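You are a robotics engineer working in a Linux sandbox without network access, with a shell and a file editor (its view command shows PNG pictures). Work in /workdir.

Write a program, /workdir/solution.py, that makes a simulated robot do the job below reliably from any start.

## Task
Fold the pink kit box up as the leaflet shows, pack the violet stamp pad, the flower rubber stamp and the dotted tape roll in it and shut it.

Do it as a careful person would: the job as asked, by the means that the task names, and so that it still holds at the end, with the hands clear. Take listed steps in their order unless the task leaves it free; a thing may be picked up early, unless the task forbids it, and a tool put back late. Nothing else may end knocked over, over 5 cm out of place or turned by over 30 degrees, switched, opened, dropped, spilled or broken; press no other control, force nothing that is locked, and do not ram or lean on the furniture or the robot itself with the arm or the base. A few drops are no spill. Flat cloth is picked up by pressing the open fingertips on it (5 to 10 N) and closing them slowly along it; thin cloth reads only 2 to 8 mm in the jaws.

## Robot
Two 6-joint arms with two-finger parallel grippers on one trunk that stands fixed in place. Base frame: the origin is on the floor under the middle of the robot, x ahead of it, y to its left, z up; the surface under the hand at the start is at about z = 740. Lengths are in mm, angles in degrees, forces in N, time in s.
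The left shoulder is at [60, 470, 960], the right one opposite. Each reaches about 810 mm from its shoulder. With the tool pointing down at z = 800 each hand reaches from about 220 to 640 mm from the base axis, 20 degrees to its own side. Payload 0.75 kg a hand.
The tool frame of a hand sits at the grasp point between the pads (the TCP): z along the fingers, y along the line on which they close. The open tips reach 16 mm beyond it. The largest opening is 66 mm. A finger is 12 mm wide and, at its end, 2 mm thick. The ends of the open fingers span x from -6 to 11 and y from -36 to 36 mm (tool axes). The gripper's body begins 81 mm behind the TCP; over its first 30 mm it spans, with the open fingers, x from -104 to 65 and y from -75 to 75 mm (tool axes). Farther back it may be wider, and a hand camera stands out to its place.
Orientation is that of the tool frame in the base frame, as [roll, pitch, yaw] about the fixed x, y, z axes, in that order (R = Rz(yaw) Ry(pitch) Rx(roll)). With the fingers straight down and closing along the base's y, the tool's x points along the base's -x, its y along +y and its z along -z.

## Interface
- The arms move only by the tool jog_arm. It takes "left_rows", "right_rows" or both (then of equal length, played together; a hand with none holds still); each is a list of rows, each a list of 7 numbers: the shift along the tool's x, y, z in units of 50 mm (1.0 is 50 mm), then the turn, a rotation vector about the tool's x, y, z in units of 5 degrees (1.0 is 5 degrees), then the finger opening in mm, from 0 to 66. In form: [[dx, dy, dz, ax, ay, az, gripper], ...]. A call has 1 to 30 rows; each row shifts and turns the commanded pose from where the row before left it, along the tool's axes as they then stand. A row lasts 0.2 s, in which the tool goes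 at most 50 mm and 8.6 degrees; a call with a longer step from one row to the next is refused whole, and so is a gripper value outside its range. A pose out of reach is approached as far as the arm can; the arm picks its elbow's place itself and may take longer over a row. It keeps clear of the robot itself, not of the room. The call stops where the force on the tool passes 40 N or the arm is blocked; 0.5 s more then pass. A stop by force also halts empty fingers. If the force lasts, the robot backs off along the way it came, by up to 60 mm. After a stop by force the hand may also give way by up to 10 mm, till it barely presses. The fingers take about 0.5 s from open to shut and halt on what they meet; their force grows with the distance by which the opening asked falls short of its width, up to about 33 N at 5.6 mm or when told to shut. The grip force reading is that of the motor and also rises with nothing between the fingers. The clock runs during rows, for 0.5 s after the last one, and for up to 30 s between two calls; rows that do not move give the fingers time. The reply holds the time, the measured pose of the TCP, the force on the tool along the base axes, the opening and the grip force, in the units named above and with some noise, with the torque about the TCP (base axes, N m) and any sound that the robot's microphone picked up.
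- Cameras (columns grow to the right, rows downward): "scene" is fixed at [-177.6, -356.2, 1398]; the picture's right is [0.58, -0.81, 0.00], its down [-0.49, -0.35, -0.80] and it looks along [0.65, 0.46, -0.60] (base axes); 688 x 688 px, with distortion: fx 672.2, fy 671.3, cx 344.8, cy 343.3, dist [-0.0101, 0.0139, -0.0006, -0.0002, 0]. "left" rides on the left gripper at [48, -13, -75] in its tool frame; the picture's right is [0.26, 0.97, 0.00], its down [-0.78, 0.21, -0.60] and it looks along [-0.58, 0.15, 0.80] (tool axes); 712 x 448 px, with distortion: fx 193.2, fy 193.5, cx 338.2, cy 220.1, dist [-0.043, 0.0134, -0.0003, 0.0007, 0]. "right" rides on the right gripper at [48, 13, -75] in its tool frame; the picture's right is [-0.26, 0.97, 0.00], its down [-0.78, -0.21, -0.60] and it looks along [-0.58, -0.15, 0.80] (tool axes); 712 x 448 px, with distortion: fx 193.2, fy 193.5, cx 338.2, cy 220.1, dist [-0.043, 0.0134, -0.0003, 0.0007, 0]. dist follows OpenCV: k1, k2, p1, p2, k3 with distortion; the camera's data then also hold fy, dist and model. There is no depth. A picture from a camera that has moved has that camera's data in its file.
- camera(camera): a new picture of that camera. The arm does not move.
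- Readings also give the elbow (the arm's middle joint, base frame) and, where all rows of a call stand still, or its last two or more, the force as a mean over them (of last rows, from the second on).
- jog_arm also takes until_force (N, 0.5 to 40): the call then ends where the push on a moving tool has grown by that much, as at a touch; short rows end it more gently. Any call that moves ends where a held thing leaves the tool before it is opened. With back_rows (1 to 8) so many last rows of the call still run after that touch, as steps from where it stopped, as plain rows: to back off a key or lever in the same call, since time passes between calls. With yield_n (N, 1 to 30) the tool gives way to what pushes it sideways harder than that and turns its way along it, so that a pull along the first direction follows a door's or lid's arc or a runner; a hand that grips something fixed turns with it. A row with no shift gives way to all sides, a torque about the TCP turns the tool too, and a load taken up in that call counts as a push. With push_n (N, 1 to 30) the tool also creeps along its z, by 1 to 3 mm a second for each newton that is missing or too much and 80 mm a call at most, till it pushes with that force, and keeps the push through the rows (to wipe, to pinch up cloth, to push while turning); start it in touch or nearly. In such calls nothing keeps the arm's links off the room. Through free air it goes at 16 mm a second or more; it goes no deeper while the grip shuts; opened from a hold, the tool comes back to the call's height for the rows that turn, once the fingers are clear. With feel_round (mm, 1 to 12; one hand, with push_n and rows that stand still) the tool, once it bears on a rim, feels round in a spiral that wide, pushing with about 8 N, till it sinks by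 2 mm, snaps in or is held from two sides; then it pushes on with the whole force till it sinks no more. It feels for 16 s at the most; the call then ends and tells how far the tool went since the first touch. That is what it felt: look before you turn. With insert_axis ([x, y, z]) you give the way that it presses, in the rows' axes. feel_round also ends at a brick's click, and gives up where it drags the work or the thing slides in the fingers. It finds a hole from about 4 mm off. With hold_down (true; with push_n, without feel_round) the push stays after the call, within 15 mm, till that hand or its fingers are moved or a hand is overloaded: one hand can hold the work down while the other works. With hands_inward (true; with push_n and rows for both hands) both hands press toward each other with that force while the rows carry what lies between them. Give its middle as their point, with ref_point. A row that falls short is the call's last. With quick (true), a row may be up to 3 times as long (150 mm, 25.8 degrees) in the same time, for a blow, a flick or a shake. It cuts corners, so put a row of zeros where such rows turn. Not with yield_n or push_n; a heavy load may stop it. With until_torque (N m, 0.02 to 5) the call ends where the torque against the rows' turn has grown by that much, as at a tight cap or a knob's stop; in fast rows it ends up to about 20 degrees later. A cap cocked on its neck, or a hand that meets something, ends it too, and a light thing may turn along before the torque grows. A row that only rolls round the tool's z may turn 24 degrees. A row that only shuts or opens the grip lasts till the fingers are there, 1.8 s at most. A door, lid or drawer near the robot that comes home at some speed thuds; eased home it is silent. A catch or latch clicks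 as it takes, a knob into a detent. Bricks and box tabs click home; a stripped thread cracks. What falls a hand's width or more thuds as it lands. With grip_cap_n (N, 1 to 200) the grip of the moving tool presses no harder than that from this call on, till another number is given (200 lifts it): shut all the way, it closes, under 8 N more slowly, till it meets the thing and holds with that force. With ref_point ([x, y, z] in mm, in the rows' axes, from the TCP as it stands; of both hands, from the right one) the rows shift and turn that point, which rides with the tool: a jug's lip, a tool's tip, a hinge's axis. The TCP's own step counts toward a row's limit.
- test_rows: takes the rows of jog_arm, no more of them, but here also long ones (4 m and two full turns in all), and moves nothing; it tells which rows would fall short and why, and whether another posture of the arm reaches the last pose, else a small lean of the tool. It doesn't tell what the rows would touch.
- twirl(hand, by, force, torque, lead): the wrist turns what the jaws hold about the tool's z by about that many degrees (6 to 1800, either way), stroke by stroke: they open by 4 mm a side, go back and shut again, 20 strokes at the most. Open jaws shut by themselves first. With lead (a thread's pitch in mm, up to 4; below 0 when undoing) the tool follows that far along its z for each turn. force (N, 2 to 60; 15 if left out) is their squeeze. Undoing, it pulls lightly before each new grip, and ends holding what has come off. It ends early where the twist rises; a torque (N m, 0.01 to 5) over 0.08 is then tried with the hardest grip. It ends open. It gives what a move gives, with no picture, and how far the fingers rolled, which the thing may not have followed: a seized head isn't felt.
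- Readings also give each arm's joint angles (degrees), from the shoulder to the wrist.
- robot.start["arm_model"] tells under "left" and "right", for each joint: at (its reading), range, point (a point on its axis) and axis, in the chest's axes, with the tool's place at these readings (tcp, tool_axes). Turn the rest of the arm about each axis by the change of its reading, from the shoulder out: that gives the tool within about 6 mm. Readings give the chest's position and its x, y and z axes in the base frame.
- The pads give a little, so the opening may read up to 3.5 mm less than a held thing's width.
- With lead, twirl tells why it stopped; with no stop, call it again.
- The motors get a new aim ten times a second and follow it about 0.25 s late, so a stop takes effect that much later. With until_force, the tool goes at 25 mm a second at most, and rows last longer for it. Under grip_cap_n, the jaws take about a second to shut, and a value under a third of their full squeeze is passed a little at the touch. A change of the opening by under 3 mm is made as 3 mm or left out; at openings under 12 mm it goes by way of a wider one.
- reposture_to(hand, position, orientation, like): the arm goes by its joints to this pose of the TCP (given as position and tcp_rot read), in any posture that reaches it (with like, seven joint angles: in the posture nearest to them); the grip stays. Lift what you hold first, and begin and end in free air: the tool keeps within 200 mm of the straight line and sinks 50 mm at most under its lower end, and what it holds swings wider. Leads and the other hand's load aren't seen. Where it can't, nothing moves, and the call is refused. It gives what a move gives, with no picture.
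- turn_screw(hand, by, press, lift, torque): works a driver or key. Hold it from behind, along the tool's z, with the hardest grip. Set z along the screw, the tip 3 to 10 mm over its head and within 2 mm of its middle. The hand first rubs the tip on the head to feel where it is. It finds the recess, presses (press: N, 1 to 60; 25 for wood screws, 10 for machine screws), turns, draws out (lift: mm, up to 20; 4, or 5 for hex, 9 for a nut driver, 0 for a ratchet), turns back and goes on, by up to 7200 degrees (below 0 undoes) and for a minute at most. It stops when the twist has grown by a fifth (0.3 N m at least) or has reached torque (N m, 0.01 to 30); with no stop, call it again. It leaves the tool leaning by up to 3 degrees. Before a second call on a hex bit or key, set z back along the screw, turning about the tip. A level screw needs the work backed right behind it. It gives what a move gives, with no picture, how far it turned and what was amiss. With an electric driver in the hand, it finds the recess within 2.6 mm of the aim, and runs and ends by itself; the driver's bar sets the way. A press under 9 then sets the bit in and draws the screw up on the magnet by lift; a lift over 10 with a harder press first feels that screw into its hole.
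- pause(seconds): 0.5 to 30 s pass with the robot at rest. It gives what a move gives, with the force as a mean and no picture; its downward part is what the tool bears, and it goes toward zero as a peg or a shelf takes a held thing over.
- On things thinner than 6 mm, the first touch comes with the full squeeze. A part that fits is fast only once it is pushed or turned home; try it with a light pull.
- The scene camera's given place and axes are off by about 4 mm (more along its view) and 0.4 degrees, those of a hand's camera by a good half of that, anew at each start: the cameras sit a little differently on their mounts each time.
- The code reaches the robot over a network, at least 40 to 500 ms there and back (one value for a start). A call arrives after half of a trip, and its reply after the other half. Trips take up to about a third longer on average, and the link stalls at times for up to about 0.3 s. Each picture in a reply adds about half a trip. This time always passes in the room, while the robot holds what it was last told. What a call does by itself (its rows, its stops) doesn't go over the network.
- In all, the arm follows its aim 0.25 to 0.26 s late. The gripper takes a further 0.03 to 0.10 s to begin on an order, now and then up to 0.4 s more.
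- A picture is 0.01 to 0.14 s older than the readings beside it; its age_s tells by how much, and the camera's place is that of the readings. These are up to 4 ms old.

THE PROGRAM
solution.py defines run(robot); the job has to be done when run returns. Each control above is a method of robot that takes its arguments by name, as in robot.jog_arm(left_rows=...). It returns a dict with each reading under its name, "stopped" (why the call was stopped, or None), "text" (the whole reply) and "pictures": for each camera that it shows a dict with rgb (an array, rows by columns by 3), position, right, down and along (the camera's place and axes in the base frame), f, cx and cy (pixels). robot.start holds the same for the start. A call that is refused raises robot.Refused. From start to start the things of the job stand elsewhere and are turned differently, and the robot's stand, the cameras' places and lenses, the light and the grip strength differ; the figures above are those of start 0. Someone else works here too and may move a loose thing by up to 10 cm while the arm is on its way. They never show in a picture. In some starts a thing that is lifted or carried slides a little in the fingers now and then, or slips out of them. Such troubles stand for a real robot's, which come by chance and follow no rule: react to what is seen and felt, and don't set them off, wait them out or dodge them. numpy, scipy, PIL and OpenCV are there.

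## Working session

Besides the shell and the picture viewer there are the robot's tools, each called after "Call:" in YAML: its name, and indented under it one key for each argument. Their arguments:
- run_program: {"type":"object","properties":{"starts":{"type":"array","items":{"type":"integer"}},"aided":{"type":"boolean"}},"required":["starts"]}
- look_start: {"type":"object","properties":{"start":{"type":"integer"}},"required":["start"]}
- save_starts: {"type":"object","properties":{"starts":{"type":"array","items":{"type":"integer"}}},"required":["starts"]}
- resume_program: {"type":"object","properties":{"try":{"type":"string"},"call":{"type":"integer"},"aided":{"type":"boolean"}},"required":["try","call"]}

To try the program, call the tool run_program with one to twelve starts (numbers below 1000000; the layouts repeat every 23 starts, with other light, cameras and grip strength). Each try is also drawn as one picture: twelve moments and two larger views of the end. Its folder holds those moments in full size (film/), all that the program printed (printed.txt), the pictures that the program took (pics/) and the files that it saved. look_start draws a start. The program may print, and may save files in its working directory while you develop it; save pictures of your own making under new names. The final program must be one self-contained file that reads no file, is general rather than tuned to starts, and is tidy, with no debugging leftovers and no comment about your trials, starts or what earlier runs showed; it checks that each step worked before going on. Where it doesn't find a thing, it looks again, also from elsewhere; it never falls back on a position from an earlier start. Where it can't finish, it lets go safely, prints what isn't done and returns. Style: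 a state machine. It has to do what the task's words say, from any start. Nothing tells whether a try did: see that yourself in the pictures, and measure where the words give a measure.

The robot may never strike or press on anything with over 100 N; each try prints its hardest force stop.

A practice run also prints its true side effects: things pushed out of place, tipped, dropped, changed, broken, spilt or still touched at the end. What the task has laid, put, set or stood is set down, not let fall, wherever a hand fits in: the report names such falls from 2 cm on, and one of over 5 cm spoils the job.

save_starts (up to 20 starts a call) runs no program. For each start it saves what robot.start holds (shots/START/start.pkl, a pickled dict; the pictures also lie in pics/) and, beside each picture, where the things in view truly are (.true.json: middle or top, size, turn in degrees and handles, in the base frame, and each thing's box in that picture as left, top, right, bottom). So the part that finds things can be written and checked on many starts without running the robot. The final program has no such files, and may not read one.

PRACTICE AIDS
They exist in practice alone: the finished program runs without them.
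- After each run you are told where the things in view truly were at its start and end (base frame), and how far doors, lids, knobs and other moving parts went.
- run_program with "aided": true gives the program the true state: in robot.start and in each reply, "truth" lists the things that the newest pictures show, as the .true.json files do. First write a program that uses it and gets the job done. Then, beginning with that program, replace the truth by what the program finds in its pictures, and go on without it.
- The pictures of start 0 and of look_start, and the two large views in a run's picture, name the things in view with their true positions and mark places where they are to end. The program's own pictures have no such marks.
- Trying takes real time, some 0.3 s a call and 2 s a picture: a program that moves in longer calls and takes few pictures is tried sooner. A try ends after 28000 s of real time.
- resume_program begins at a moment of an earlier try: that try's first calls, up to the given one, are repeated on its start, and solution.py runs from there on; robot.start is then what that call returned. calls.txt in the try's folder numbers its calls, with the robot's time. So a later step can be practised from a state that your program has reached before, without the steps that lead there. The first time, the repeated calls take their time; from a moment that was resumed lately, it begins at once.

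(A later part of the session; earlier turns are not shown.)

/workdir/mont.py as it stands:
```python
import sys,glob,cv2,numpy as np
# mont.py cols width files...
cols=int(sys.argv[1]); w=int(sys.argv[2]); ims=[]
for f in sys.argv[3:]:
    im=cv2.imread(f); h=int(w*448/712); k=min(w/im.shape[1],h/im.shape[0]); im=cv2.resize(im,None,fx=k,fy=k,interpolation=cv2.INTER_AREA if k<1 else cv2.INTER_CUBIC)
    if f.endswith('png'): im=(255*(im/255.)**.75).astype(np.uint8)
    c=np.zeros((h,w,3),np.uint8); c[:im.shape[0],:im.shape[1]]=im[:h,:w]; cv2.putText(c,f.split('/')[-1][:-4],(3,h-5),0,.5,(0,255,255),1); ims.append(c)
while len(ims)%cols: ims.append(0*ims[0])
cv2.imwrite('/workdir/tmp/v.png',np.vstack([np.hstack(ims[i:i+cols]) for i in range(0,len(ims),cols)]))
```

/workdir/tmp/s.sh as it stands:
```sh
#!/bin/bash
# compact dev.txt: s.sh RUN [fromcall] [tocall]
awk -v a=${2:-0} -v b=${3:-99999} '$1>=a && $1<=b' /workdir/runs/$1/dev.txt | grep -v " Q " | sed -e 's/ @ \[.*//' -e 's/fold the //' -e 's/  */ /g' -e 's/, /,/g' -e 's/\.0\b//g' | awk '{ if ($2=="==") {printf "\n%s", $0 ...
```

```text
truly, parts that move: pink kit box left side turns from 90 (shut) to 0 (open) degrees: 0 at the start, 0 to 136.7 on the way, 89.7 at the end; pink kit box left back ear turns from 90 (shut) to 0 (open) degrees: 0 at the start, -4.6 to 147.2 on the way, 89.4 at the end; pink kit box left front ear turns from 90 (shut) to 0 (open) degrees: -0 at the start, -4.6 to 147 on the way, 89.6 at the end; pink kit box inner wall turns from 90 (shut) to 0 (open) degrees: -0 at the start, -0 to 108.3 on the way, 98.9 at the end; pink kit box back wall turns from 90 (shut) to 0 (open) degrees: -0 at the start, -0.7 to 90.5 on the way, 87.6 at the end; pink kit box wall top turns from 90 (shut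) to 0 (open) degrees: -0 at the start, -0.1 to 98.3 on the way, 80.2 at the end; pink kit box left lid wing turns from 90 (shut) to 0 (open) degrees: 0 at the start, -0.6 to 150.2 on the way, 89.7 at the end; pink kit box front wall turns from 90 (shut) to 0 (open) degrees: -0 at the start, -0.1 to 90.6 on the way, 89.5 at the end
The box is folded, packed and shut.

start 44: the program ran to its end; ended at 2130 s after 810 calls; force stops 0; side effects: none; picture: runs/076_start44/film.png
truly, at the start (base frame, mm): pink kit box middle [424.0, 5.0, 741.0], turned 14.0 degrees; violet stamp pad middle [334.0, -285.0, 748.0], turned -4.0 degrees; pink kit box inside top [424.0, 7.0, 743.0], turned 14.0 degrees; flower rubber stamp middle [417.0, -256.0, 749.0], turned -177.0 degrees; dotted tape roll middle [486.0, -372.0, 749.0], turned -4.0 degrees; pink kit box left side middle [311.0, -22.0, 741.0], turned to 0.0 degrees (shut 90.0, open 0.0); pink kit box left back ear middle [289.0, 71.0, 741.0], turned to 0.0 degrees (shut 90.0, open 0.0); pink kit box back wall middle [402.0, 99.0, 741.0], turned to -0.0 degrees (shut 90.0, open 0.0); pink kit box left front ear middle [334.0, -117.0, 741.0], turned to -0.0 degrees (shut 90.0, open 0.0); pink kit box front wall middle [447.0, -88.0, 741.0], turned to -0.0 degrees (shut 90.0, open 0.0); pink kit box left lid wing middle [277.0, 165.0, 741.0], turned to 0.0 degrees (shut 90.0, open 0.0); pink kit box lid middle [380.0, 187.0, 741.0], turned to -0.0 degrees (shut 90.0, open 0.0); pink kit box wall top middle [453.0, -115.0, 741.0], turned to -0.0 degrees (shut 90.0, open 0.0); pink kit box right side middle [537.0, 33.0, 741.0], turned to 0.0 degrees (shut 90.0, open 0.0); pink kit box right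 back ear middle [514.0, 126.0, 741.0], turned to 0.0 degrees (shut 90.0, open 0.0); pink kit box inner wall middle [460.0, -142.0, 741.0], turned to -0.0 degrees (shut 90.0, open 0.0)
truly, at the end (base frame, mm): pink kit box middle [391.0, -106.0, 741.0], turned -1.0 degrees; violet stamp pad middle [391.0, -106.0, 751.0], turned -91.0 degrees; pink kit box inside top [391.0, -104.0, 743.0], turned -1.0 degrees; flower rubber stamp middle [342.0, -107.0, 752.0], turned 88.0 degrees; dotted tape roll middle [444.0, -104.0, 752.0], turned 115.0 degrees; red swatch pad middle [295.0, 530.0, 752.0], turned -90.0 degrees; spine bar middle [351.0, 530.0, 751.0], turned -90.0 degrees; purple swatch pad middle [419.0, 530.0, 752.0], turned -90.0 degrees; slatted paper rest middle [410.0, 530.0, 744.0], turned -90.0 degrees; pink kit box wall top middle [390.0, -174.0, 791.0], turned to 80.2 degrees (shut 90.0, open 0.0); pink kit box left front ear middle [328.0, -173.0, 766.0], turned to 89.6 degrees (shut 90.0, open 0.0); pink kit box front wall middle [390.0, -178.0, 766.0], turned to 89.5 degrees (shut 90.0, open 0.0); pink kit box inner wall middle [390.0, -170.0, 768.0], turned to 98.9 degrees (shut 90.0, open 0.0); pink kit box lid flap middle [390.0, -166.0, 769.0], turned to 86.6 degrees (shut 90.0, open 0.0); orange swatch pad middle [497.0, 530.0, 752.0], turned -90.0 degrees; pink kit box left side middle [300.0, -104.0, 766.0], turned to 89.9 degrees (shut 90.0, open 0.0)
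truly, parts that move: pink kit box left side turns from 90 (shut) to 0 (open) degrees: 0 at the start, 0 to 138.2 on the way, 89.9 at the end; pink kit box left back ear turns from 90 (shut) to 0 (open) degrees: 0 at the start, -7.6 to 146.3 on the way, 89.4 at the end; pink kit box back wall turns from 90 (shut) to 0 (open) degrees: -0 at the start, -0.8 to 90.5 on the way, 87.4 at the end; pink kit box left front ear turns from 90 (shut) to 0 (open) degrees: -0 at the start, -7.6 to 146.9 on the way, 89.6 at the end; pink kit box front wall turns from 90 (shut) to 0 (open) degrees: -0 at the start, -0.1 to 90.5 on the way, 89.5 at the end; pink kit box left lid wing turns from 90 (shut) to 0 (open) degrees: 0 at the start, -0.4 to 149 on the way, 89.1 at the end; pink kit box lid turns from 90 (shut) to 0 (open) degrees: -0 at the start, -5.5 to 93.5 on the way, 93.1 at the end; pink kit box wall top turns from 90 (shut) to 0 (open) degrees: -0 at the start, -0.1 to 98.5 on the way, 80.2 at the end
The box is folded, packed and shut.

start 45: the program ran to its end; ended at 1921 s after 835 calls; force stops 0; side effects: none; picture: runs/076_start45/film.png
truly, at the start (base frame, mm): pink kit box middle [467.0, 149.0, 741.0], turned -20.0 degrees; violet stamp pad middle [423.0, -130.0, 748.0], turned -103.0 degrees; pink kit box inside top [467.0, 150.0, 743.0], turned -20.0 degrees; flower rubber stamp middle [558.0, -77.0, 749.0], turned 12.0 degrees; dotted tape roll middle [518.0, -209.0, 749.0], turned -138.0 degrees; pink kit box left front ear middle [325.0, 97.0, 741.0], turned to -0.0 degrees (shut 90.0, open 0.0); pink kit box left side middle [357.0, 188.0, 741.0], turned to 0.0 degrees (shut 90.0, open 0.0); pink kit box front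 wall middle [434.0, 58.0, 741.0], turned to -0.0 degrees (shut 90.0, open 0.0); pink kit box wall top middle [425.0, 32.0, 741.0], turned to -0.0 degrees (shut 90.0, open 0.0); pink kit box inner wall middle [415.0, 6.0, 741.0], turned to 0.0 degrees (shut 90.0, open 0.0); pink kit box left back ear middle [390.0, 278.0, 741.0], turned to 0.0 degrees (shut 90.0, open 0.0); pink kit box back wall middle [499.0, 239.0, 741.0], turned to -0.0 degrees (shut 90.0, open 0.0); pink kit box right front ear middle [543.0, 18.0, 741.0], turned to -0.0 degrees (shut 90.0, open 0.0); pink kit box right side middle [576.0, 109.0, 741.0], turned to 0.0 degrees (shut 90.0, open 0.0); pink kit box left lid wing middle [432.0, 364.0, 741.0], turned to 0.0 degrees (shut 90.0, open 0.0); pink kit box lid middle [530.0, 325.0, 741.0], turned to 0.0 degrees (shut 90.0, open 0.0)
truly, at the end (base frame, mm): pink kit box middle [398.0, -101.0, 741.0], turned -2.0 degrees; violet stamp pad middle [398.0, -100.0, 751.0], turned -92.0 degrees; pink kit box inside top [398.0, -99.0, 743.0], turned -2.0 degrees; flower rubber stamp middle [343.0, -99.0, 752.0], turned -2.0 degrees; dotted tape roll middle [447.0, -101.0, 752.0], turned -80.0 degrees; poster letter h middle [265.0, -579.0, 752.0], turned -90.0 degrees; spacing quad middle [343.0, -579.0, 749.0], turned -90.0 degrees; pink kit box wall top middle [395.0, -170.0, 791.0], turned to 80.6 degrees (shut 90.0, open 0.0); pink kit box left front ear middle [333.0, -167.0, 766.0], turned to 89.6 degrees (shut 90.0, open 0.0); pink kit box front wall middle [395.0, -173.0, 766.0], turned to 89.5 degrees (shut 90.0, open 0.0); pink kit box inner wall middle [395.0, -166.0, 767.0], turned to 98.4 degrees (shut 90.0, open 0.0); pink kit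 box lid flap middle [395.0, -161.0, 765.0], turned to 85.2 degrees (shut 90.0, open 0.0); poster letter n middle [421.0, -645.0, 752.0], turned -90.0 degrees; pink kit box left side middle [306.0, -98.0, 766.0], turned to 89.7 degrees (shut 90.0, open 0.0); pink kit box left lid wing middle [311.0, -93.0, 769.0], turned to 89.1 degrees (shut 90.0, open 0.0); pink kit box lid middle [398.0, -94.0, 788.0], turned to 94.6 degrees (shut 90.0, open 0.0)
truly, parts that move: pink kit box left front ear turns from 90 (shut) to 0 (open) degrees: -0 at the start, -1.5 to 146.4 on the way, 89.6 at the end; pink kit box left side turns from 90 (shut) to 0 (open) degrees: 0 at the start, 0 to 134.7 on the way, 89.7 at the end; pink kit box front wall turns from 90 (shut) to 0 (open) degrees: -0 at the start, -0.1 to 90.6 on the way, 89.5 at the end; pink kit box wall top turns from 90 (shut) to 0 (open) degrees: -0 at the start, -0 to 97 on the way, 80.6 at the end; pink kit box inner wall turns from 90 (shut) to 0 (open) degrees: 0 at the start, 0 to 108.6 on the way, 98.4 at the end; pink kit box left back ear turns from 90 (shut) to 0 (open) degrees: 0 at the start, -1.7 to 146.8 on the way, 89.4 at the end; pink kit box back wall turns from 90 (shut) to 0 (open) degrees: -0 at the start, -0.8 to 90.5 on the way, 87.5 at the end; pink kit box right front ear turns from 90 (shut) to 0 (open) degrees: -0 at the start, -15 to 129.1 on the way, 89.6 at the end
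The box is folded, packed and shut.

start 54: the program ran to its end; ended at 2098 s after 810 calls; force stops 0; side effects: none; picture: runs/076_start54/film.png
truly, at the start (base frame, mm): pink kit box middle [391.0, 147.0, 741.0], turned -25.0 degrees; violet stamp pad middle [390.0, -135.0, 748.0], turned -143.0 degrees; pink kit box inside top [392.0, 148.0, 743.0], turned -25.0 degrees; flower rubber stamp middle [498.0, -318.0, 749.0], turned -27.0 degrees; dotted tape roll middle [562.0, -237.0, 749.0], turned 20.0 degrees; pink kit box left front ear middle [244.0, 108.0, 741.0], turned to -0.0 degrees (shut 90.0, open 0.0); pink kit box front wall middle [350.0, 60.0, 741.0], turned to -0.0 degrees (shut 90.0, open 0.0); pink kit box wall top middle [338.0, 35.0, 741.0], turned to -0.0 degrees (shut 90.0, open 0.0); pink kit box inner wall middle [326.0, 10.0, 741.0], turned to 0.0 degrees (shut 90.0, open 0.0); pink kit box left side middle [286.0, 197.0, 741.0], turned to 0.0 degrees (shut 90.0, open 0.0); pink kit box right front ear middle [454.0, 9.0, 741.0], turned to -0.0 degrees (shut 90.0, open 0.0); pink kit box left back ear middle [327.0, 283.0, 741.0], turned to 0.0 degrees (shut 90.0, open 0.0); pink kit box back wall middle [432.0, 234.0, 741.0], turned to -0.0 degrees (shut 90.0, open 0.0); pink kit box right side middle [496.0, 97.0, 741.0], turned to 0.0 degrees (shut 90.0, open 0.0); pink kit box right back ear middle [537.0, 183.0, 741.0], turned to 0.0 degrees (shut 90.0, open 0.0); pink kit box left lid wing middle [378.0, 364.0, 741.0], turned to 0.0 degrees (shut 90.0, open 0.0)
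truly, at the end (base frame, mm): pink kit box middle [396.0, -107.0, 741.0], turned -2.0 degrees; violet stamp pad middle [397.0, -108.0, 751.0], turned -92.0 degrees; pink kit box inside top [396.0, -106.0, 743.0], turned -2.0 degrees; flower rubber stamp middle [346.0, -105.0, 752.0], turned -2.0 degrees; dotted tape roll middle [451.0, -108.0, 752.0], turned 19.0 degrees; red swatch pad middle [295.0, 580.0, 752.0], turned -90.0 degrees; spine bar middle [351.0, 580.0, 751.0], turned -90.0 degrees; pink kit box wall top middle [394.0, -176.0, 791.0], turned to 79.8 degrees (shut 90.0, open 0.0); pink kit box left front ear middle [331.0, -173.0, 766.0], turned to 89.6 degrees (shut 90.0, open 0.0); purple swatch pad middle [419.0, 580.0, 752.0], turned -90.0 degrees; slatted paper rest middle [410.0, 580.0, 744.0], turned -90.0 degrees; pink kit box front wall middle [394.0, -179.0, 766.0], turned to 89.5 degrees (shut 90.0, open 0.0); pink kit box inner wall middle [394.0, -172.0, 768.0], turned to 99.2 degrees (shut 90.0, open 0.0); pink kit box lid flap middle [394.0, -168.0, 764.0], turned to 84.5 degrees (shut 90.0, open 0.0); spacing quad middle [243.0, -679.0, 749.0], turned -90.0 degrees; orange swatch pad middle [497.0, 580.0, 752.0], turned -90.0 degrees
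truly, parts that move: pink kit box left front ear turns from 90 (shut) to 0 (open) degrees: -0 at the start, -2.4 to 146.5 on the way, 89.6 at the end; pink kit box front wall turns from 90 (shut) to 0 (open) degrees: -0 at the start, -0.1 to 90.5 on the way, 89.5 at the end; pink kit box wall top turns from 90 (shut) to 0 (open) degrees: -0 at the start, -0.1 to 89.1 on the way, 79.8 at the end; pink kit box inner wall turns from 90 (shut) to 0 (open) degrees: 0 at the start, 0 to 110.9 on the way, 99.2 at the end; pink kit box left side turns from 90 (shut) to 0 (open) degrees: 0 at the start, 0 to 135.3 on the way, 89.8 at the end; pink kit box right front ear turns from 90 (shut) to 0 (open) degrees: -0 at the start, -19.2 to 128.7 on the way, 89.6 at the end; pink kit box left back ear turns from 90 (shut) to 0 (open) degrees: 0 at the start, -2.3 to 147 on the way, 89.4 at the end; pink kit box back wall turns from 90 (shut) to 0 (open) degrees: -0 at the start, -0.8 to 90.5 on the way, 87.6 at the end
The box is folded, packed and shut.

start 55: the program ran to its end; ended at 1942 s after 832 calls; force stops 0; side effects: none; picture: runs/076_start55/film.png
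truly, at the start (base frame, mm): pink kit box middle [363.0, 126.0, 741.0], turned -37.0 degrees; violet stamp pad middle [406.0, -178.0, 748.0], turned 25.0 degrees; pink kit box inside top [364.0, 127.0, 743.0], turned -37.0 degrees; flower rubber stamp middle [509.0, -76.0, 749.0], turned 58.0 degrees; dotted tape roll middle [316.0, -140.0, 749.0], turned -28.0 degrees; pink kit box front wall middle [305.0, 49.0, 741.0], turned to -0.0 degrees (shut 90.0, open 0.0); pink kit box wall top middle [289.0, 26.0, 741.0], turned to -0.0 degrees (shut 90.0, open 0.0); pink kit box inner wall middle [272.0, 5.0, 741.0], turned to -0.0 degrees (shut 90.0, open 0.0); pink kit box right side middle [456.0, 56.0, 741.0], turned to 0.0 degrees (shut 90.0, open 0.0); pink kit box right front ear middle [398.0, -22.0, 741.0], turned to -0.0 degrees (shut 90.0, open 0.0); pink kit box left side middle [270.0, 196.0, 741.0], turned to 0.0 degrees (shut 90.0, open 0.0); pink kit box left front ear middle [212.0, 117.0, 741.0], turned to -0.0 degrees (shut 90.0, open 0.0); pink kit box back wall middle [421.0, 203.0, 741.0], turned to -0.0 degrees (shut 90.0, open 0.0); pink kit box right back ear middle [513.0, 133.0, 741.0], turned to 0.0 degrees (shut 90.0, open 0.0); pink kit box left back ear middle [328.0, 272.0, 741.0], turned to 0.0 degrees (shut 90.0, open 0.0); pink kit box lid middle [476.0, 276.0, 741.0], turned to -0.0 degrees (shut 90.0, open 0.0)
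truly, at the end (base frame, mm): pink kit box middle [391.0, -102.0, 741.0], turned -1.0 degrees; violet stamp pad middle [391.0, -99.0, 751.0], turned 89.0 degrees; pink kit box inside top [391.0, -100.0, 743.0], turned -1.0 degrees; flower rubber stamp middle [339.0, -103.0, 752.0], turned -1.0 degrees; pink kit box wall top middle [390.0, -171.0, 791.0], turned to 80.9 degrees (shut 90.0, open 0.0); pink kit box left front ear middle [328.0, -170.0, 766.0], turned to 89.6 degrees (shut 90.0, open 0.0); red swatch pad middle [245.0, 630.0, 752.0], turned -90.0 degrees; spine bar middle [301.0, 630.0, 751.0], turned -90.0 degrees; pink kit box front wall middle [390.0, -174.0, 766.0], turned to 89.5 degrees (shut 90.0, open 0.0); pink kit box inner wall middle [390.0, -167.0, 767.0], turned to 98.2 degrees (shut 90.0, open 0.0); purple swatch pad middle [369.0, 630.0, 752.0], turned -90.0 degrees; slatted paper rest middle [360.0, 630.0, 744.0], turned -90.0 degrees; pink kit box lid flap middle [390.0, -162.0, 766.0], turned to 85.3 degrees (shut 90.0, open 0.0); spacing quad middle [193.0, -629.0, 749.0], turned -90.0 degrees; orange swatch pad middle [447.0, 630.0, 752.0], turned -90.0 degrees; pink kit box left side middle [299.0, -101.0, 766.0], turned to 90.0 degrees (shut 90.0, open 0.0)
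truly, parts that move: pink kit box front wall turns from 90 (shut) to 0 (open) degrees: -0 at the start, -0.1 to 90.5 on the way, 89.5 at the end; pink kit box wall top turns from 90 (shut) to 0 (open) degrees: -0 at the start, -0.1 to 98.5 on the way, 80.9 at the end; pink kit box inner wall turns from 90 (shut) to 0 (open) degrees: -0 at the start, -0 to 109.6 on the way, 98.2 at the end; pink kit box right side turns from 90 (shut) to 0 (open) degrees: 0 at the start, 0 to 143.6 on the way, 89.7 at the end; pink kit box right front ear turns from 90 (shut) to 0 (open) degrees: -0 at the start, -21.1 to 128.2 on the way, 89.6 at the end; pink kit box left side turns from 90 (shut) to 0 (open) degrees: 0 at the start, 0 to 136.6 on the way, 90 at the end; pink kit box left front ear turns from 90 (shut) to 0 (open) degrees: -0 at the start, -4.3 to 146.9 on the way, 89.6 at the end; pink kit box back wall turns from 90 (shut) to 0 (open) degrees: -0 at the start, -0.8 to 90.5 on the way, 87.5 at the end
The box is folded, packed and shut.

start 56: the program ran to its end; ended at 1880 s after 809 calls; force stops 0; side effects: none; picture: runs/076_start56/film.png
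truly, at the start (base frame, mm): pink kit box middle [441.0, 53.0, 741.0], turned 14.0 degrees; violet stamp pad middle [362.0, -234.0, 748.0], turned -129.0 degrees; pink kit box inside top [440.0, 54.0, 743.0], turned 14.0 degrees; flower rubber stamp middle [267.0, -116.0, 749.0], turned 64.0 degrees; dotted tape roll middle [534.0, -255.0, 749.0], turned -63.0 degrees; pink kit box inner wall middle [478.0, -94.0, 741.0], turned to -0.0 degrees (shut 90.0, open 0.0); pink kit box left side middle [328.0, 24.0, 741.0], turned to 0.0 degrees (shut 90.0, open 0.0); pink kit box left back ear middle [305.0, 117.0, 741.0], turned to 0.0 degrees (shut 90.0, open 0.0); pink kit box wall top middle [471.0, -68.0, 741.0], turned to -0.0 degrees (shut 90.0, open 0.0); pink kit box back wall middle [417.0, 146.0, 741.0], turned to -0.0 degrees (shut 90.0, open 0.0); pink kit box left front ear middle [352.0, -70.0, 741.0], turned to -0.0 degrees (shut 90.0, open 0.0); pink kit box left lid wing middle [292.0, 211.0, 741.0], turned to 0.0 degrees (shut 90.0, open 0.0); pink kit box front wall middle [464.0, -41.0, 741.0], turned to -0.0 degrees (shut 90.0, open 0.0); pink kit box lid middle [395.0, 234.0, 741.0], turned to -0.0 degrees (shut 90.0, open 0.0); pink kit box right side middle [553.0, 81.0, 741.0], turned to 0.0 degrees (shut 90.0, open 0.0); pink kit box right back ear middle [530.0, 174.0, 741.0], turned to 0.0 degrees (shut 90.0, open 0.0)
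truly, at the end (base frame, mm): pink kit box middle [391.0, -117.0, 741.0], turned -2.0 degrees; pink kit box inside top [391.0, -115.0, 743.0], turned -2.0 degrees; flower rubber stamp middle [338.0, -117.0, 752.0], turned -2.0 degrees; dotted tape roll middle [446.0, -116.0, 752.0], turned -65.0 degrees; pink kit box wall top middle [389.0, -185.0, 791.0], turned to 79.8 degrees (shut 90.0, open 0.0); pink kit box left front ear middle [326.0, -183.0, 766.0], turned to 89.6 degrees (shut 90.0, open 0.0); pink kit box front wall middle [388.0, -189.0, 766.0], turned to 89.5 degrees (shut 90.0, open 0.0); pink kit box inner wall middle [389.0, -182.0, 768.0], turned to 99.2 degrees (shut 90.0, open 0.0); spacing quad middle [243.0, -629.0, 749.0], turned -90.0 degrees; pink kit box lid flap middle [389.0, -177.0, 765.0], turned to 85.2 degrees (shut 90.0, open 0.0); spine bar middle [351.0, 630.0, 751.0], turned -90.0 degrees; poster letter h middle [165.0, -629.0, 752.0], turned -90.0 degrees; purple swatch pad middle [419.0, 630.0, 752.0], turned -90.0 degrees; pink kit box left side middle [299.0, -114.0, 766.0], turned to 89.9 degrees (shut 90.0, open 0.0); slatted paper rest middle [410.0, 630.0, 744.0], turned -90.0 degrees; pink kit box left lid wing middle [303.0, -109.0, 769.0], turned to 87.9 degrees (shut 90.0, open 0.0)
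truly, parts that move: pink kit box inner wall turns from 90 (shut) to 0 (open) degrees: -0 at the start, -0 to 109.6 on the way, 99.2 at the end; pink kit box left side turns from 90 (shut) to 0 (open) degrees: 0 at the start, 0 to 136.7 on the way, 89.9 at the end; pink kit box left back ear turns from 90 (shut) to 0 (open) degrees: 0 at the start, -4.4 to 146.5 on the way, 89.4 at the end; pink kit box wall top turns from 90 (shut) to 0 (open) degrees: -0 at the start, -0.1 to 95.8 on the way, 79.8 at the end; pink kit box back wall turns from 90 (shut) to 0 (open) degrees: -0 at the start, -0.2 to 90.5 on the way, 87.5 at the end; pink kit box left front ear turns from 90 (shut) to 0 (open) degrees: -0 at the start, -4.4 to 146.4 on the way, 89.6 at the end; pink kit box left lid wing turns from 90 (shut) to 0 (open) degrees: 0 at the start, -0.8 to 147 on the way, 87.9 at the end; pink kit box front wall turns from 90 (shut) to 0 (open) degrees: -0 at the start, -0.1 to 90.7 on the way, 89.5 at the end
The box is folded, packed and shut.

start 58: the program ran to its end; ended at 2639 s after 1701 calls; force stops 0; side effects: none; picture: runs/076_start58/film.png
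truly, at the start (base frame, mm): pink kit box middle [485.0, 144.0, 741.0], turned 18.0 degrees; violet stamp pad middle [501.0, -151.0, 748.0], turned 145.0 degrees; pink kit box inside top [484.0, 146.0, 743.0], turned 18.0 degrees; flower rubber stamp middle [326.0, -60.0, 749.0], turned -150.0 degrees; dotted tape roll middle [603.0, -151.0, 749.0], turned 173.0 degrees; pink kit box left back ear middle [345.0, 199.0, 741.0], turned to 0.0 degrees (shut 90.0, open 0.0); pink kit box back wall middle [455.0, 236.0, 741.0], turned to -0.0 degrees (shut 90.0, open 0.0); pink kit box left lid wing middle [326.0, 293.0, 741.0], turned to 0.0 degrees (shut 90.0, open 0.0); pink kit box left side middle [374.0, 108.0, 741.0], turned to 0.0 degrees (shut 90.0, open 0.0); pink kit box lid middle [427.0, 322.0, 741.0], turned to -0.0 degrees (shut 90.0, open 0.0); pink kit box left front ear middle [404.0, 16.0, 741.0], turned to -0.0 degrees (shut 90.0, open 0.0); pink kit box lid flap middle [400.0, 404.0, 741.0], turned to 0.0 degrees (shut 90.0, open 0.0); pink kit box right back ear middle [565.0, 271.0, 741.0], turned to 0.0 degrees (shut 90.0, open 0.0); pink kit box front wall middle [514.0, 52.0, 741.0], turned to -0.0 degrees (shut 90.0, open 0.0); pink kit box inner wall middle [531.0, 0.0, 741.0], turned to -0.0 degrees (shut 90.0, open 0.0); pink kit box right lid wing middle [526.0, 357.0, 741.0], turned to 0.0 degrees (shut 90.0, open 0.0)
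truly, at the end (base frame, mm): pink kit box middle [404.0, -48.0, 742.0], turned 0.0 degrees; violet stamp pad middle [552.0, -282.0, 748.0], turned 45.0 degrees; pink kit box inside top [404.0, -47.0, 743.0], turned 0.0 degrees; flower rubber stamp middle [655.0, -293.0, 749.0], turned 91.0 degrees; dotted tape roll middle [603.0, -151.0, 749.0], turned 173.0 degrees; pink kit box wall top middle [404.0, -117.0, 791.0], turned to 82.6 degrees (shut 90.0, open 0.0); pink kit box inner wall middle [404.0, -113.0, 767.0], turned to 96.5 degrees (shut 90.0, open 0.0); pink kit box front wall middle [404.0, -120.0, 766.0], turned to 89.5 degrees (shut 90.0, open 0.0); pink kit box left front ear middle [342.0, -117.0, 766.0], turned to 89.6 degrees (shut 90.0, open 0.0); pink kit box right side middle [496.0, -49.0, 766.0], turned to 88.8 degrees (shut 90.0, open 0.0); pink kit box left side middle [313.0, -48.0, 766.0], turned to 89.7 degrees (shut 90.0, open 0.0); pink kit box right back ear middle [469.0, 21.0, 767.0], turned to 87.4 degrees (shut 90.0, open 0.0); pink kit box left back ear middle [340.0, 21.0, 766.0], turned to 87.2 degrees (shut 90.0, open 0.0); pink kit box back wall middle [405.0, 48.0, 742.0], turned to -0.0 degrees (shut 90.0, open 0.0); pink kit box lid middle [405.0, 139.0, 741.0], turned to 0.0 degrees (shut 90.0, open 0.0); pink kit box right lid wing middle [510.0, 142.0, 742.0], turned to 0.1 degrees (shut 90.0, open 0.0)
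truly, parts that move: pink kit box left back ear turns from 90 (shut) to 0 (open) degrees: 0 at the start, -2.4 to 146.8 on the way, 87.2 at the end; pink kit box back wall turns from 90 (shut) to 0 (open) degrees: -0 at the start, -1 to 0.9 on the way, -0 at the end; pink kit box left lid wing turns from 90 (shut) to 0 (open) degrees: 0 at the start, 0 to 0.2 on the way, 0.2 at the end; pink kit box left side turns from 90 (shut) to 0 (open) degrees: 0 at the start, 0 to 135.6 on the way, 89.7 at the end; pink kit box lid turns from 90 (shut) to 0 (open) degrees: -0 at the start, -0 to 0.3 on the way, 0 at the end; pink kit box left front ear turns from 90 (shut) to 0 (open) degrees: -0 at the start, -2.4 to 146.5 on the way, 89.6 at the end; pink kit box lid flap turns from 90 (shut) to 0 (open) degrees: 0 at the start, 0 to 0 on the way, 0 at the end; pink kit box right back ear turns from 90 (shut) to 0 (open) degrees: 0 at the start, -13.8 to 147.2 on the way, 87.4 at the end

start 60: the program ran to its end; ended at 1892 s after 794 calls; force stops 0; side effects: none; picture: runs/076_start60/film.png
truly, at the start (base frame, mm): pink kit box middle [384.0, 52.0, 741.0], turned 2.0 degrees; violet stamp pad middle [471.0, -300.0, 748.0], turned -111.0 degrees; pink kit box inside top [384.0, 54.0, 743.0], turned 2.0 degrees; flower rubber stamp middle [364.0, -185.0, 749.0], turned 26.0 degrees; dotted tape roll middle [495.0, -175.0, 749.0], turned -4.0 degrees; pink kit box back wall middle [381.0, 148.0, 741.0], turned to -0.0 degrees (shut 90.0, open 0.0); pink kit box left side middle [268.0, 48.0, 741.0], turned to 0.0 degrees (shut 90.0, open 0.0); pink kit box left back ear middle [265.0, 144.0, 741.0], turned to 0.0 degrees (shut 90.0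, open 0.0); pink kit box inner wall middle [390.0, -99.0, 741.0], turned to -0.0 degrees (shut 90.0, open 0.0); pink kit box lid middle [378.0, 239.0, 741.0], turned to -0.0 degrees (shut 90.0, open 0.0); pink kit box front wall middle [388.0, -44.0, 741.0], turned to -0.0 degrees (shut 90.0, open 0.0); pink kit box left lid wing middle [272.0, 239.0, 741.0], turned to 0.0 degrees (shut 90.0, open 0.0); pink kit box left front ear middle [272.0, -49.0, 741.0], turned to -0.0 degrees (shut 90.0, open 0.0); pink kit box right side middle [500.0, 56.0, 741.0], turned to 0.0 degrees (shut 90.0, open 0.0); pink kit box right back ear middle [497.0, 152.0, 741.0], turned to 0.0 degrees (shut 90.0, open 0.0); pink kit box wall top middle [389.0, -72.0, 741.0], turned to -0.0 degrees (shut 90.0, open 0.0)
truly, at the end (base frame, mm): pink kit box middle [401.0, -85.0, 741.0], turned -2.0 degrees; violet stamp pad middle [403.0, -78.0, 751.0], turned -92.0 degrees; pink kit box inside top [401.0, -83.0, 743.0], turned -2.0 degrees; flower rubber stamp middle [348.0, -83.0, 752.0], turned -2.0 degrees; dotted tape roll middle [456.0, -85.0, 752.0], turned -8.0 degrees; red swatch pad middle [295.0, 580.0, 752.0], turned -90.0 degrees; spine bar middle [351.0, 580.0, 751.0], turned -90.0 degrees; purple swatch pad middle [419.0, 580.0, 752.0], turned -90.0 degrees; slatted paper rest middle [410.0, 580.0, 744.0], turned -90.0 degrees; pink kit box wall top middle [399.0, -153.0, 791.0], turned to 80.8 degrees (shut 90.0, open 0.0); pink kit box left front ear middle [336.0, -151.0, 766.0], turned to 89.6 degrees (shut 90.0, open 0.0); pink kit box front wall middle [398.0, -156.0, 766.0], turned to 89.5 degrees (shut 90.0, open 0.0); pink kit box inner wall middle [399.0, -149.0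, 767.0], turned to 98.2 degrees (shut 90.0, open 0.0); pink kit box lid flap middle [399.0, -145.0, 764.0], turned to 84.5 degrees (shut 90.0, open 0.0); orange swatch pad middle [497.0, 580.0, 752.0], turned -90.0 degrees; spacing quad middle [243.0, -679.0, 749.0], turned -90.0 degrees
truly, parts that move: pink kit box back wall turns from 90 (shut) to 0 (open) degrees: -0 at the start, -0.7 to 90.5 on the way, 87.6 at the end; pink kit box left side turns from 90 (shut) to 0 (open) degrees: 0 at the start, 0 to 136.4 on the way, 90.1 at the end; pink kit box left back ear turns from 90 (shut) to 0 (open) degrees: 0 at the start, -4 to 146.7 on the way, 89.4 at the end; pink kit box inner wall turns from 90 (shut) to 0 (open) degrees: -0 at the start, -0.4 to 108.8 on the way, 98.2 at the end; pink kit box lid turns from 90 (shut) to 0 (open) degrees: -0 at the start, -7.4 to 95.3 on the way, 95.2 at the end; pink kit box front wall turns from 90 (shut) to 0 (open) degrees: -0 at the start, -0.1 to 90.6 on the way, 89.5 at the end; pink kit box left lid wing turns from 90 (shut) to 0 (open) degrees: 0 at the start, -0.9 to 148.6 on the way, 88.8 at the end; pink kit box left front ear turns from 90 (shut) to 0 (open) degrees: -0 at the start, -4 to 146.8 on the way, 89.6 at the end
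The box is folded, packed and shut.
```

```bash
cd /workdir; for s in 40 41 42 44 45 54 55 56 60; do echo "-- $s: $(grep -c TROUBLE runs/076_start$s/dev.txt) $(grep TROUBLE runs/076_start$s/dev.txt | sed 's/ @.*//' | tr '\n' ';')"; W=330 tmp/s.sh 076_start$s | sed -n '/raise the back/,/== flap/p' | sed 's/\[[0-9,-]*\] //g; s/  */ /g' | tr '\n' ' ' | cut -c1-620; echo; done
```

```text
-- 40: 0 
464 == raise the back wall 1209 | bw 0/-0 l -0/0 | f 1/0 |473 fit left 0.69 | (389,-70,-2) |514 pry | bw 0/-0 l -0/0 | f 16/14.6 |548 sweep 100 | bw 42/43.6 l 2/0.5 550 == left wing 1415 | bw 43/43.6 l 1/0.5 | lw -3/0.1 | bw 44/43.6 l -3/-2 | lw 91/89.1 594 == right wing 1526 | bw 45/43.6 l -4/-2 | rw 4/0.1 |611 fit left 0.57 | bw 40/42.4 l 2/-1.8 | rw 88/89.2 638 == flap 1638 | bw 40/42.4 l 1/-1.8 | f -1/-2.5 | bw 37/39.5 l 4/0.5 | f 71/71 

-- 41: 0 
448 == raise the back wall 1220 | bw 1/-0 l -1/0 | f 1/0 |457 fit left 0.63 |465 fit right 0.53 | (400,-71,-3) |497 pry | bw 2/-0 l -1/0 | f 17/16.6 |531 sweep 100 | bw 46/44.5 l -1/0.5 533 == left wing 1437 | bw 45/44.5 l -1/0.5 | lw 3/0.1 | bw 46/44.4 l -6/-2.3 | lw 92/88.9 577 == right wing 1553 | bw 46/44.4 l -5/-2.3 | rw 4/0.1 | bw 44/41.5 l -6/-2.2 | rw 89/88.7 621 == flap 1673 | bw 43/41.5 l -3/-2.2 | f -0/-2.5 | bw 39/38 l -1/0.4 | f 72/70.5 

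-- 42: 0 
507 == raise the back wall 1171 | bw 1/0 l -0/-0 | f 1/0 |529 pry | bw 0/-0 l -0/0 | f 16/15.2 |563 sweep 100 | bw 42/43.8 l 2/0.5 565 == left wing 1317 | bw 43/43.8 l 2/0.5 | lw -2/0.1 | bw 45/43.6 l -3/-2.4 | lw 92/89.8 610 == right wing 1418 | bw 45/43.6 l -4/-2.4 | rw 4/0.1 | bw 42/42.7 l -0/-2 | rw 89/88.4 654 == flap 1524 | bw 43/42.7 l -3/-2 | f -1/-2.5 | bw 38/40 l 4/0.4 | f 69/69.8 

-- 44: 1 710 TROUBLE pack the items: the rubber stamp is not in the fingers;
459 == raise the back wall 1215 | bw 1/0 l -0/-0 | f 1/0 | (390,-69,-1) |509 pry | bw 0/-0 l -0/0 | f 17/15 |525 fit left 0.68 |542 sweep 100 | bw 43/44 l 2/0.5 544 == left wing 1424 | bw 44/44 l 1/0.5 | lw -1/0.1 | bw 45/44 l -4/-2 | lw 91/89.2 589 == right wing 1539 | bw 45/44 l -3/-2 | rw 4/0.1 | bw 43/43 l -2/-1.9 | rw 89/89.1 633 == flap 1655 | bw 44/43 l -2/-1.9 | f -1/-2.6 | bw 38/40.3 l 4/0.3 | f 70/70.2 

-- 45: 1 733 TROUBLE pack the items: a finger came down on the rubber stamp;
489 == raise the back wall 1120 | bw 0/-0 l 0/0 | f 1/0 |498 fit left 0.67 |506 fit right 0.61 | (399,-64,-2) |537 pry | bw 1/-0 l -1/0 | f 17/15.8 |554 fit left 0.68 |571 sweep 100 | bw 45/43.7 l -1/0.5 573 == left wing 1306 | bw 45/43.7 l -1/0.5 | lw 1/0.1 |589 fit left 0.69 |612 fit left 0.61 | bw 46/43.7 l -5/-2.4 | lw 92/89.1 616 == right wing 1404 | bw 46/43.7 l -6/-2.4 | rw 4/0.1 |631 fit left 0.64 | bw 43/41.7 l -2/-2.2 | rw 90/89 658 == flap 1505 | bw 43/41.7 l -4/-2.2 | f -2/-2.5 |674 fit left 0.63 | bw 39/39.2 l 1/0.4 | f 70/69.4 

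-- 54: 0 
476 == raise the back wall 1233 | bw 1/-0 l -1/0 | f 1/0.1 |485 fit left 0.61 |493 fit right 0.7 | (396,-76,-3) |524 pry | bw 1/-0 l -0/0 | f 16/15.2 |560 sweep 100 | bw 43/44.6 l 3/0.5 562 == left wing 1443 | bw 44/44.6 l 2/0.5 | lw -3/0.1 | bw 46/44.4 l -4/-1.7 | lw 91/88.5 605 == right wing 1554 | bw 45/44.4 l -2/-1.7 | rw 2/0.1 | bw 43/43.1 l -3/-1.4 | rw 85/88.1 649 == flap 1670 | bw 43/43.1 l -3/-1.4 | f 3/-2.5 | bw 37/39.4 l 2/0.4 | f 71/71 

-- 55: 0 
495 == raise the back wall 1152 | bw 1/0 l -1/0 | f 1/0 |504 fit left 0.61 | (395,-69,-1) |543 pry | bw -0/-0 l 0/0 | f 19/18 |578 sweep 100 | bw 44/43.9 l -0/0.4 580 == left wing 1338 | bw 44/43.9 l -0/0.4 | lw -1/0.1 | bw 45/44.1 l -4/-1.9 | lw 92/88.8 623 == right wing 1438 | bw 45/44.1 l -4/-1.9 | rw 2/0.1 |641 fit left 0.68 | bw 44/42.8 l -4/-1.6 | rw 87/88.4 668 == flap 1541 | bw 44/42.8 l -4/-1.6 | f 2/-2.6 | bw 37/39.7 l 4/0.4 | f 71/70.7 

-- 56: 0 
474 == raise the back wall 1101 | bw 2/0 l -1/-0 | f 1/0 |483 fit left 0.69 | (391,-71,-2) |524 pry | bw 1/-0 l 0/0 | f 19/17.2 |558 sweep 100 | bw 45/44.6 l -0/0.5 560 == left wing 1284 | bw 45/44.6 l -0/0.5 | lw -2/0.1 | bw 46/44.5 l -5/-2.2 | lw 91/87.9 603 == right wing 1382 | bw 46/44.5 l -5/-2.2 | rw 5/0.1 |619 fit left 0.5 | bw 44/43.9 l -2/-2.2 | rw 88/88.7 646 == flap 1482 | bw 45/43.9 l -3/-2.2 | f -0/-2.7 | bw 40/40.5 l 0/0.3 | f 71/70.7 

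-- 60: 1 66 TROUBLE place the blank: the rubber stamp is not in the fingers;
483 == raise the back wall 1153 | bw 1/-0 l -1/0 | f 0/0 |507 pry | bw -0/-0 l 0/0 | f 17/17 |526 fit left 0.66 |543 sweep 100 | bw 44/43.8 l 1/0.5 545 == left wing 1302 | bw 43/43.8 l 1/0.5 | lw -2/0.1 | bw 45/43.6 l -4/-1.7 | lw 91/88.9 589 == right wing 1403 | bw 44/43.6 l -3/-1.7 | rw 5/0.1 | bw 43/42.4 l -3/-1.6 | rw 87/88.3 634 == flap 1510 | bw 44/42.4 l -3/-1.6 | f 1/-2.6 | bw 38/40 l 3/0.3 | f 69/69.3 
```

```bash
cd /workdir; W=1200 tmp/s.sh 076_start58 | sed -n '/== left front ear/,$p' | head -3; grep -c click runs/076_start*/dev.txt
```

```text
364 == left front ear 866 | [396,-60,-3] lfe -2/-1.2 ls 82/80.6 |377 fit right 0.68 | [396,-60,-3] lfe 86/87.6 ls 84/81.1
392 == front 958 | [397,-61,-3] wt -2/-0 |414 pry | [398,-54,-3] wt 12/10.4 |439 heard: click,click |449 fit right 0.66 |449 fit right 0.26 | [405,-28,-3] fw 80/89.5 iw 50/98.6 |452 fit left 0.5 |458 fit right 0.69 | [391,-70,0] (391,-72,-1) |475 fit left 0.56 |481 fit right 0.66 |505 fit right 0.42 | [394,-58,-1] fw 84/89.5 iw 49/98.3 | [394,-64,-1] (394,-61,-2) | [395,-64,-1] fw 88/89.5 iw 97/96.6 | [395,-64,-1] (394,-61,-2) | [396,-65,-2] fw 88/89.5 iw 97/96.6 | [397,-65,-2] (394,-61,-2) | [397,-66,-2] fw 89/89.5 iw 97/96.6 | [398,-66,-2] (394,-61,-2) | [399,-65,-2] fw 88/89.5 iw 97/96.6 | [399,-66,-2] (395,-61,-2) | [400,-66,-2] fw 89/89.5 iw 97/96.6 | [400,-66,-2] (395,-61,-2) | [400,-66,-2] fw 89/89.5 iw 97/96.6 | [400,-66,-2] (395,-60,-1) |771 TROUBLE front: the tabs do not click
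774 == front 1500 | [388,-62,-1] fw 93/89.5 iw 97/96.6 | [389,-58,-1] (396,-60,-1) | [389,-57,-1] fw 89/89.5 iw 97/96.6 | [389,-59,-1] (396,-60,-1) | [390,-58,-1] fw 89/89.5 iw 97/96.6 | [390,-58,-1] (396,-60,-1) | [391,-59,-1] fw 89/89.5 iw 97/96.6 | [391,-59,-1] (396,-60,-1) | [391,-59,-1] fw 89/89.5 iw 97/96.6 | [391,-59,-1] (396,-60,-1) | [392,-55,-1] fw 89/89.5 iw 97/96.6 | [392,-54,-1] (397,-56,-1) | [392,-55,-1] fw 90/89.5 iw 97/96.6 | [392,-54,-1] (397,-56,-1) | [392,-53,-1] fw 89/89.5 iw 97/96.6 | [392,-52,-1] (398,-56,-1) | [392,-52,-1] fw 89/89.5 iw 97/96.5 | [391,-52,-1] (398,-56,-1) | [392,-49,-1] fw 89/89.5 iw 97/96.5 | [392,-49,-1] (399,-53,-1) |1179 TROUBLE front: the tabs do not click
runs/076_start40/dev.txt:1
runs/076_start41/dev.txt:1
runs/076_start42/dev.txt:1
runs/076_start44/dev.txt:1
runs/076_start45/dev.txt:1
runs/076_start54/dev.txt:1
runs/076_start55/dev.txt:1
runs/076_start56/dev.txt:1
runs/076_start58/dev.txt:4
runs/076_start60/dev.txt:1
```

```bash
cd /workdir; grep -n "heard" runs/076_start58/dev.txt; ls runs/076_start58/v04[4-5]*; python3 mont.py 2 640 runs/076_start58/v0447.jpg runs/076_start58/v0449.jpg runs/076_start58/c0447.jpg runs/076_start58/c0449.jpg; for s in 40 41 42 44 45 54 55 56 60; do W=300 tmp/s.sh 076_start$s | grep "== front" | sed 's/.*heard/heard/'; done
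```

```text
38:439 heard: click, click
runs/076_start58/v0449.jpg
runs/076_start58/v0452.jpg
runs/076_start58/v0458.jpg
heard: click,click |459 fit right 0.7 |459 fit right 0.62 | [405,-33,-1] fw 88/89.5 iw 50/98.6 | [404,-35,-1] (399,-29,-1)
heard: click,click |443 fit right 0.6 |443 fit right 0.38 | [417,-29,-4] fw 89/89.5 iw 50/98.8 |447 fit right 0.64 | [416,-31,-4] (423,-32,-5)
heard: click,click |502 fit right 0.57 | [391,-58,0] fw 88/89.5 iw 48/99 | [390,-60,0] (387,-60,0)
heard: click,click |454 fit right 0.7 | [398,-41,-2] fw 88/89.5 iw 48/98.9 | [400,-44,-1] (393,-39,-1)
heard: click,click
heard: click,click | [396,-40,-3] fw 87/89.5 iw 48/99.4 | [396,-42,-2] (400,-44,-3)
heard: click,click |490 fit right 0.67 | [399,-38,-3] fw 87/89.5 iw 49/98.4 | [400,-41,-2] (400,-37,-2)
heard: click,click |469 fit right 0.63 |469 fit right 0.61 | [399,-38,-3] fw 86/89.5 iw 49/99.2 | [400,-42,-3] (396,-42,-3)
heard: click,click |478 fit right 0.58 |478 fit right 0.59 | [398,-60,-1] fw 90/89.5 iw 50/98.3 |482 fit right 0.68 | [398,-61,-2] (400,-5[ WARN:0@0.010] global loadsave.cpp:275 findDecoder imread_('runs/076_start58/v0447.jpg'): can't open/read file: check file path/integrity
Traceback (most recent call last):
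  File "/workdir/mont.py", line 5, in <module>
    im=cv2.imread(f); h=int(w*448/712); k=min(w/im.shape[1],h/im.shape[0]); im=cv2.resize(im,None,fx=k,fy=k,interpolation=cv2.INTER_AREA if k<1 else cv2.INTER_CUBIC)
                                                ^^^^^^^^
AttributeError: 'NoneType' object has no attribute 'shape'
```

```bash
cd /workdir; python3 mont.py 2 600 runs/076_start58/v0449.jpg runs/076_start58/v0458.jpg; W=600 tmp/s.sh 076_start45 | grep "== front\|pack the"
```

```text
417 == front 982 | [420,-52,-3] wt -0/-0 |438 pry | [421,-46,-3] wt 12/8.7 |446 fit left 0.66 |473 fit right 0.67 |473 fit right 0.31 | [430,-32,-3] fw 87/89.5 iw 50/100.6 |477 fit right 0.46 | [428,-34,-3] (428,-24,-3) |485 heard: click,click
701 == pack the items 1605 | [395,-78,-1] (399,-70,-2) |721 moved stamp pad None [396. -75.] | [395,-78,-1] (399,-71,-2) |733 TROUBLE pack the items: a finger came down on the rubber stamp
737 == pack the items 1684 | [395,-78,-1] (399,-71,-2) |756 moved rubber stamp None [342. -74.] | [396,-78,-1] (399,-71,-2) |776 moved tape roll None [448. -77.] | [395,-79,-1] (399,-71,-2) |781 item? tape roll 0.37 [446. -78. 0.] 18 ([448,-71,752],-79,0)
```

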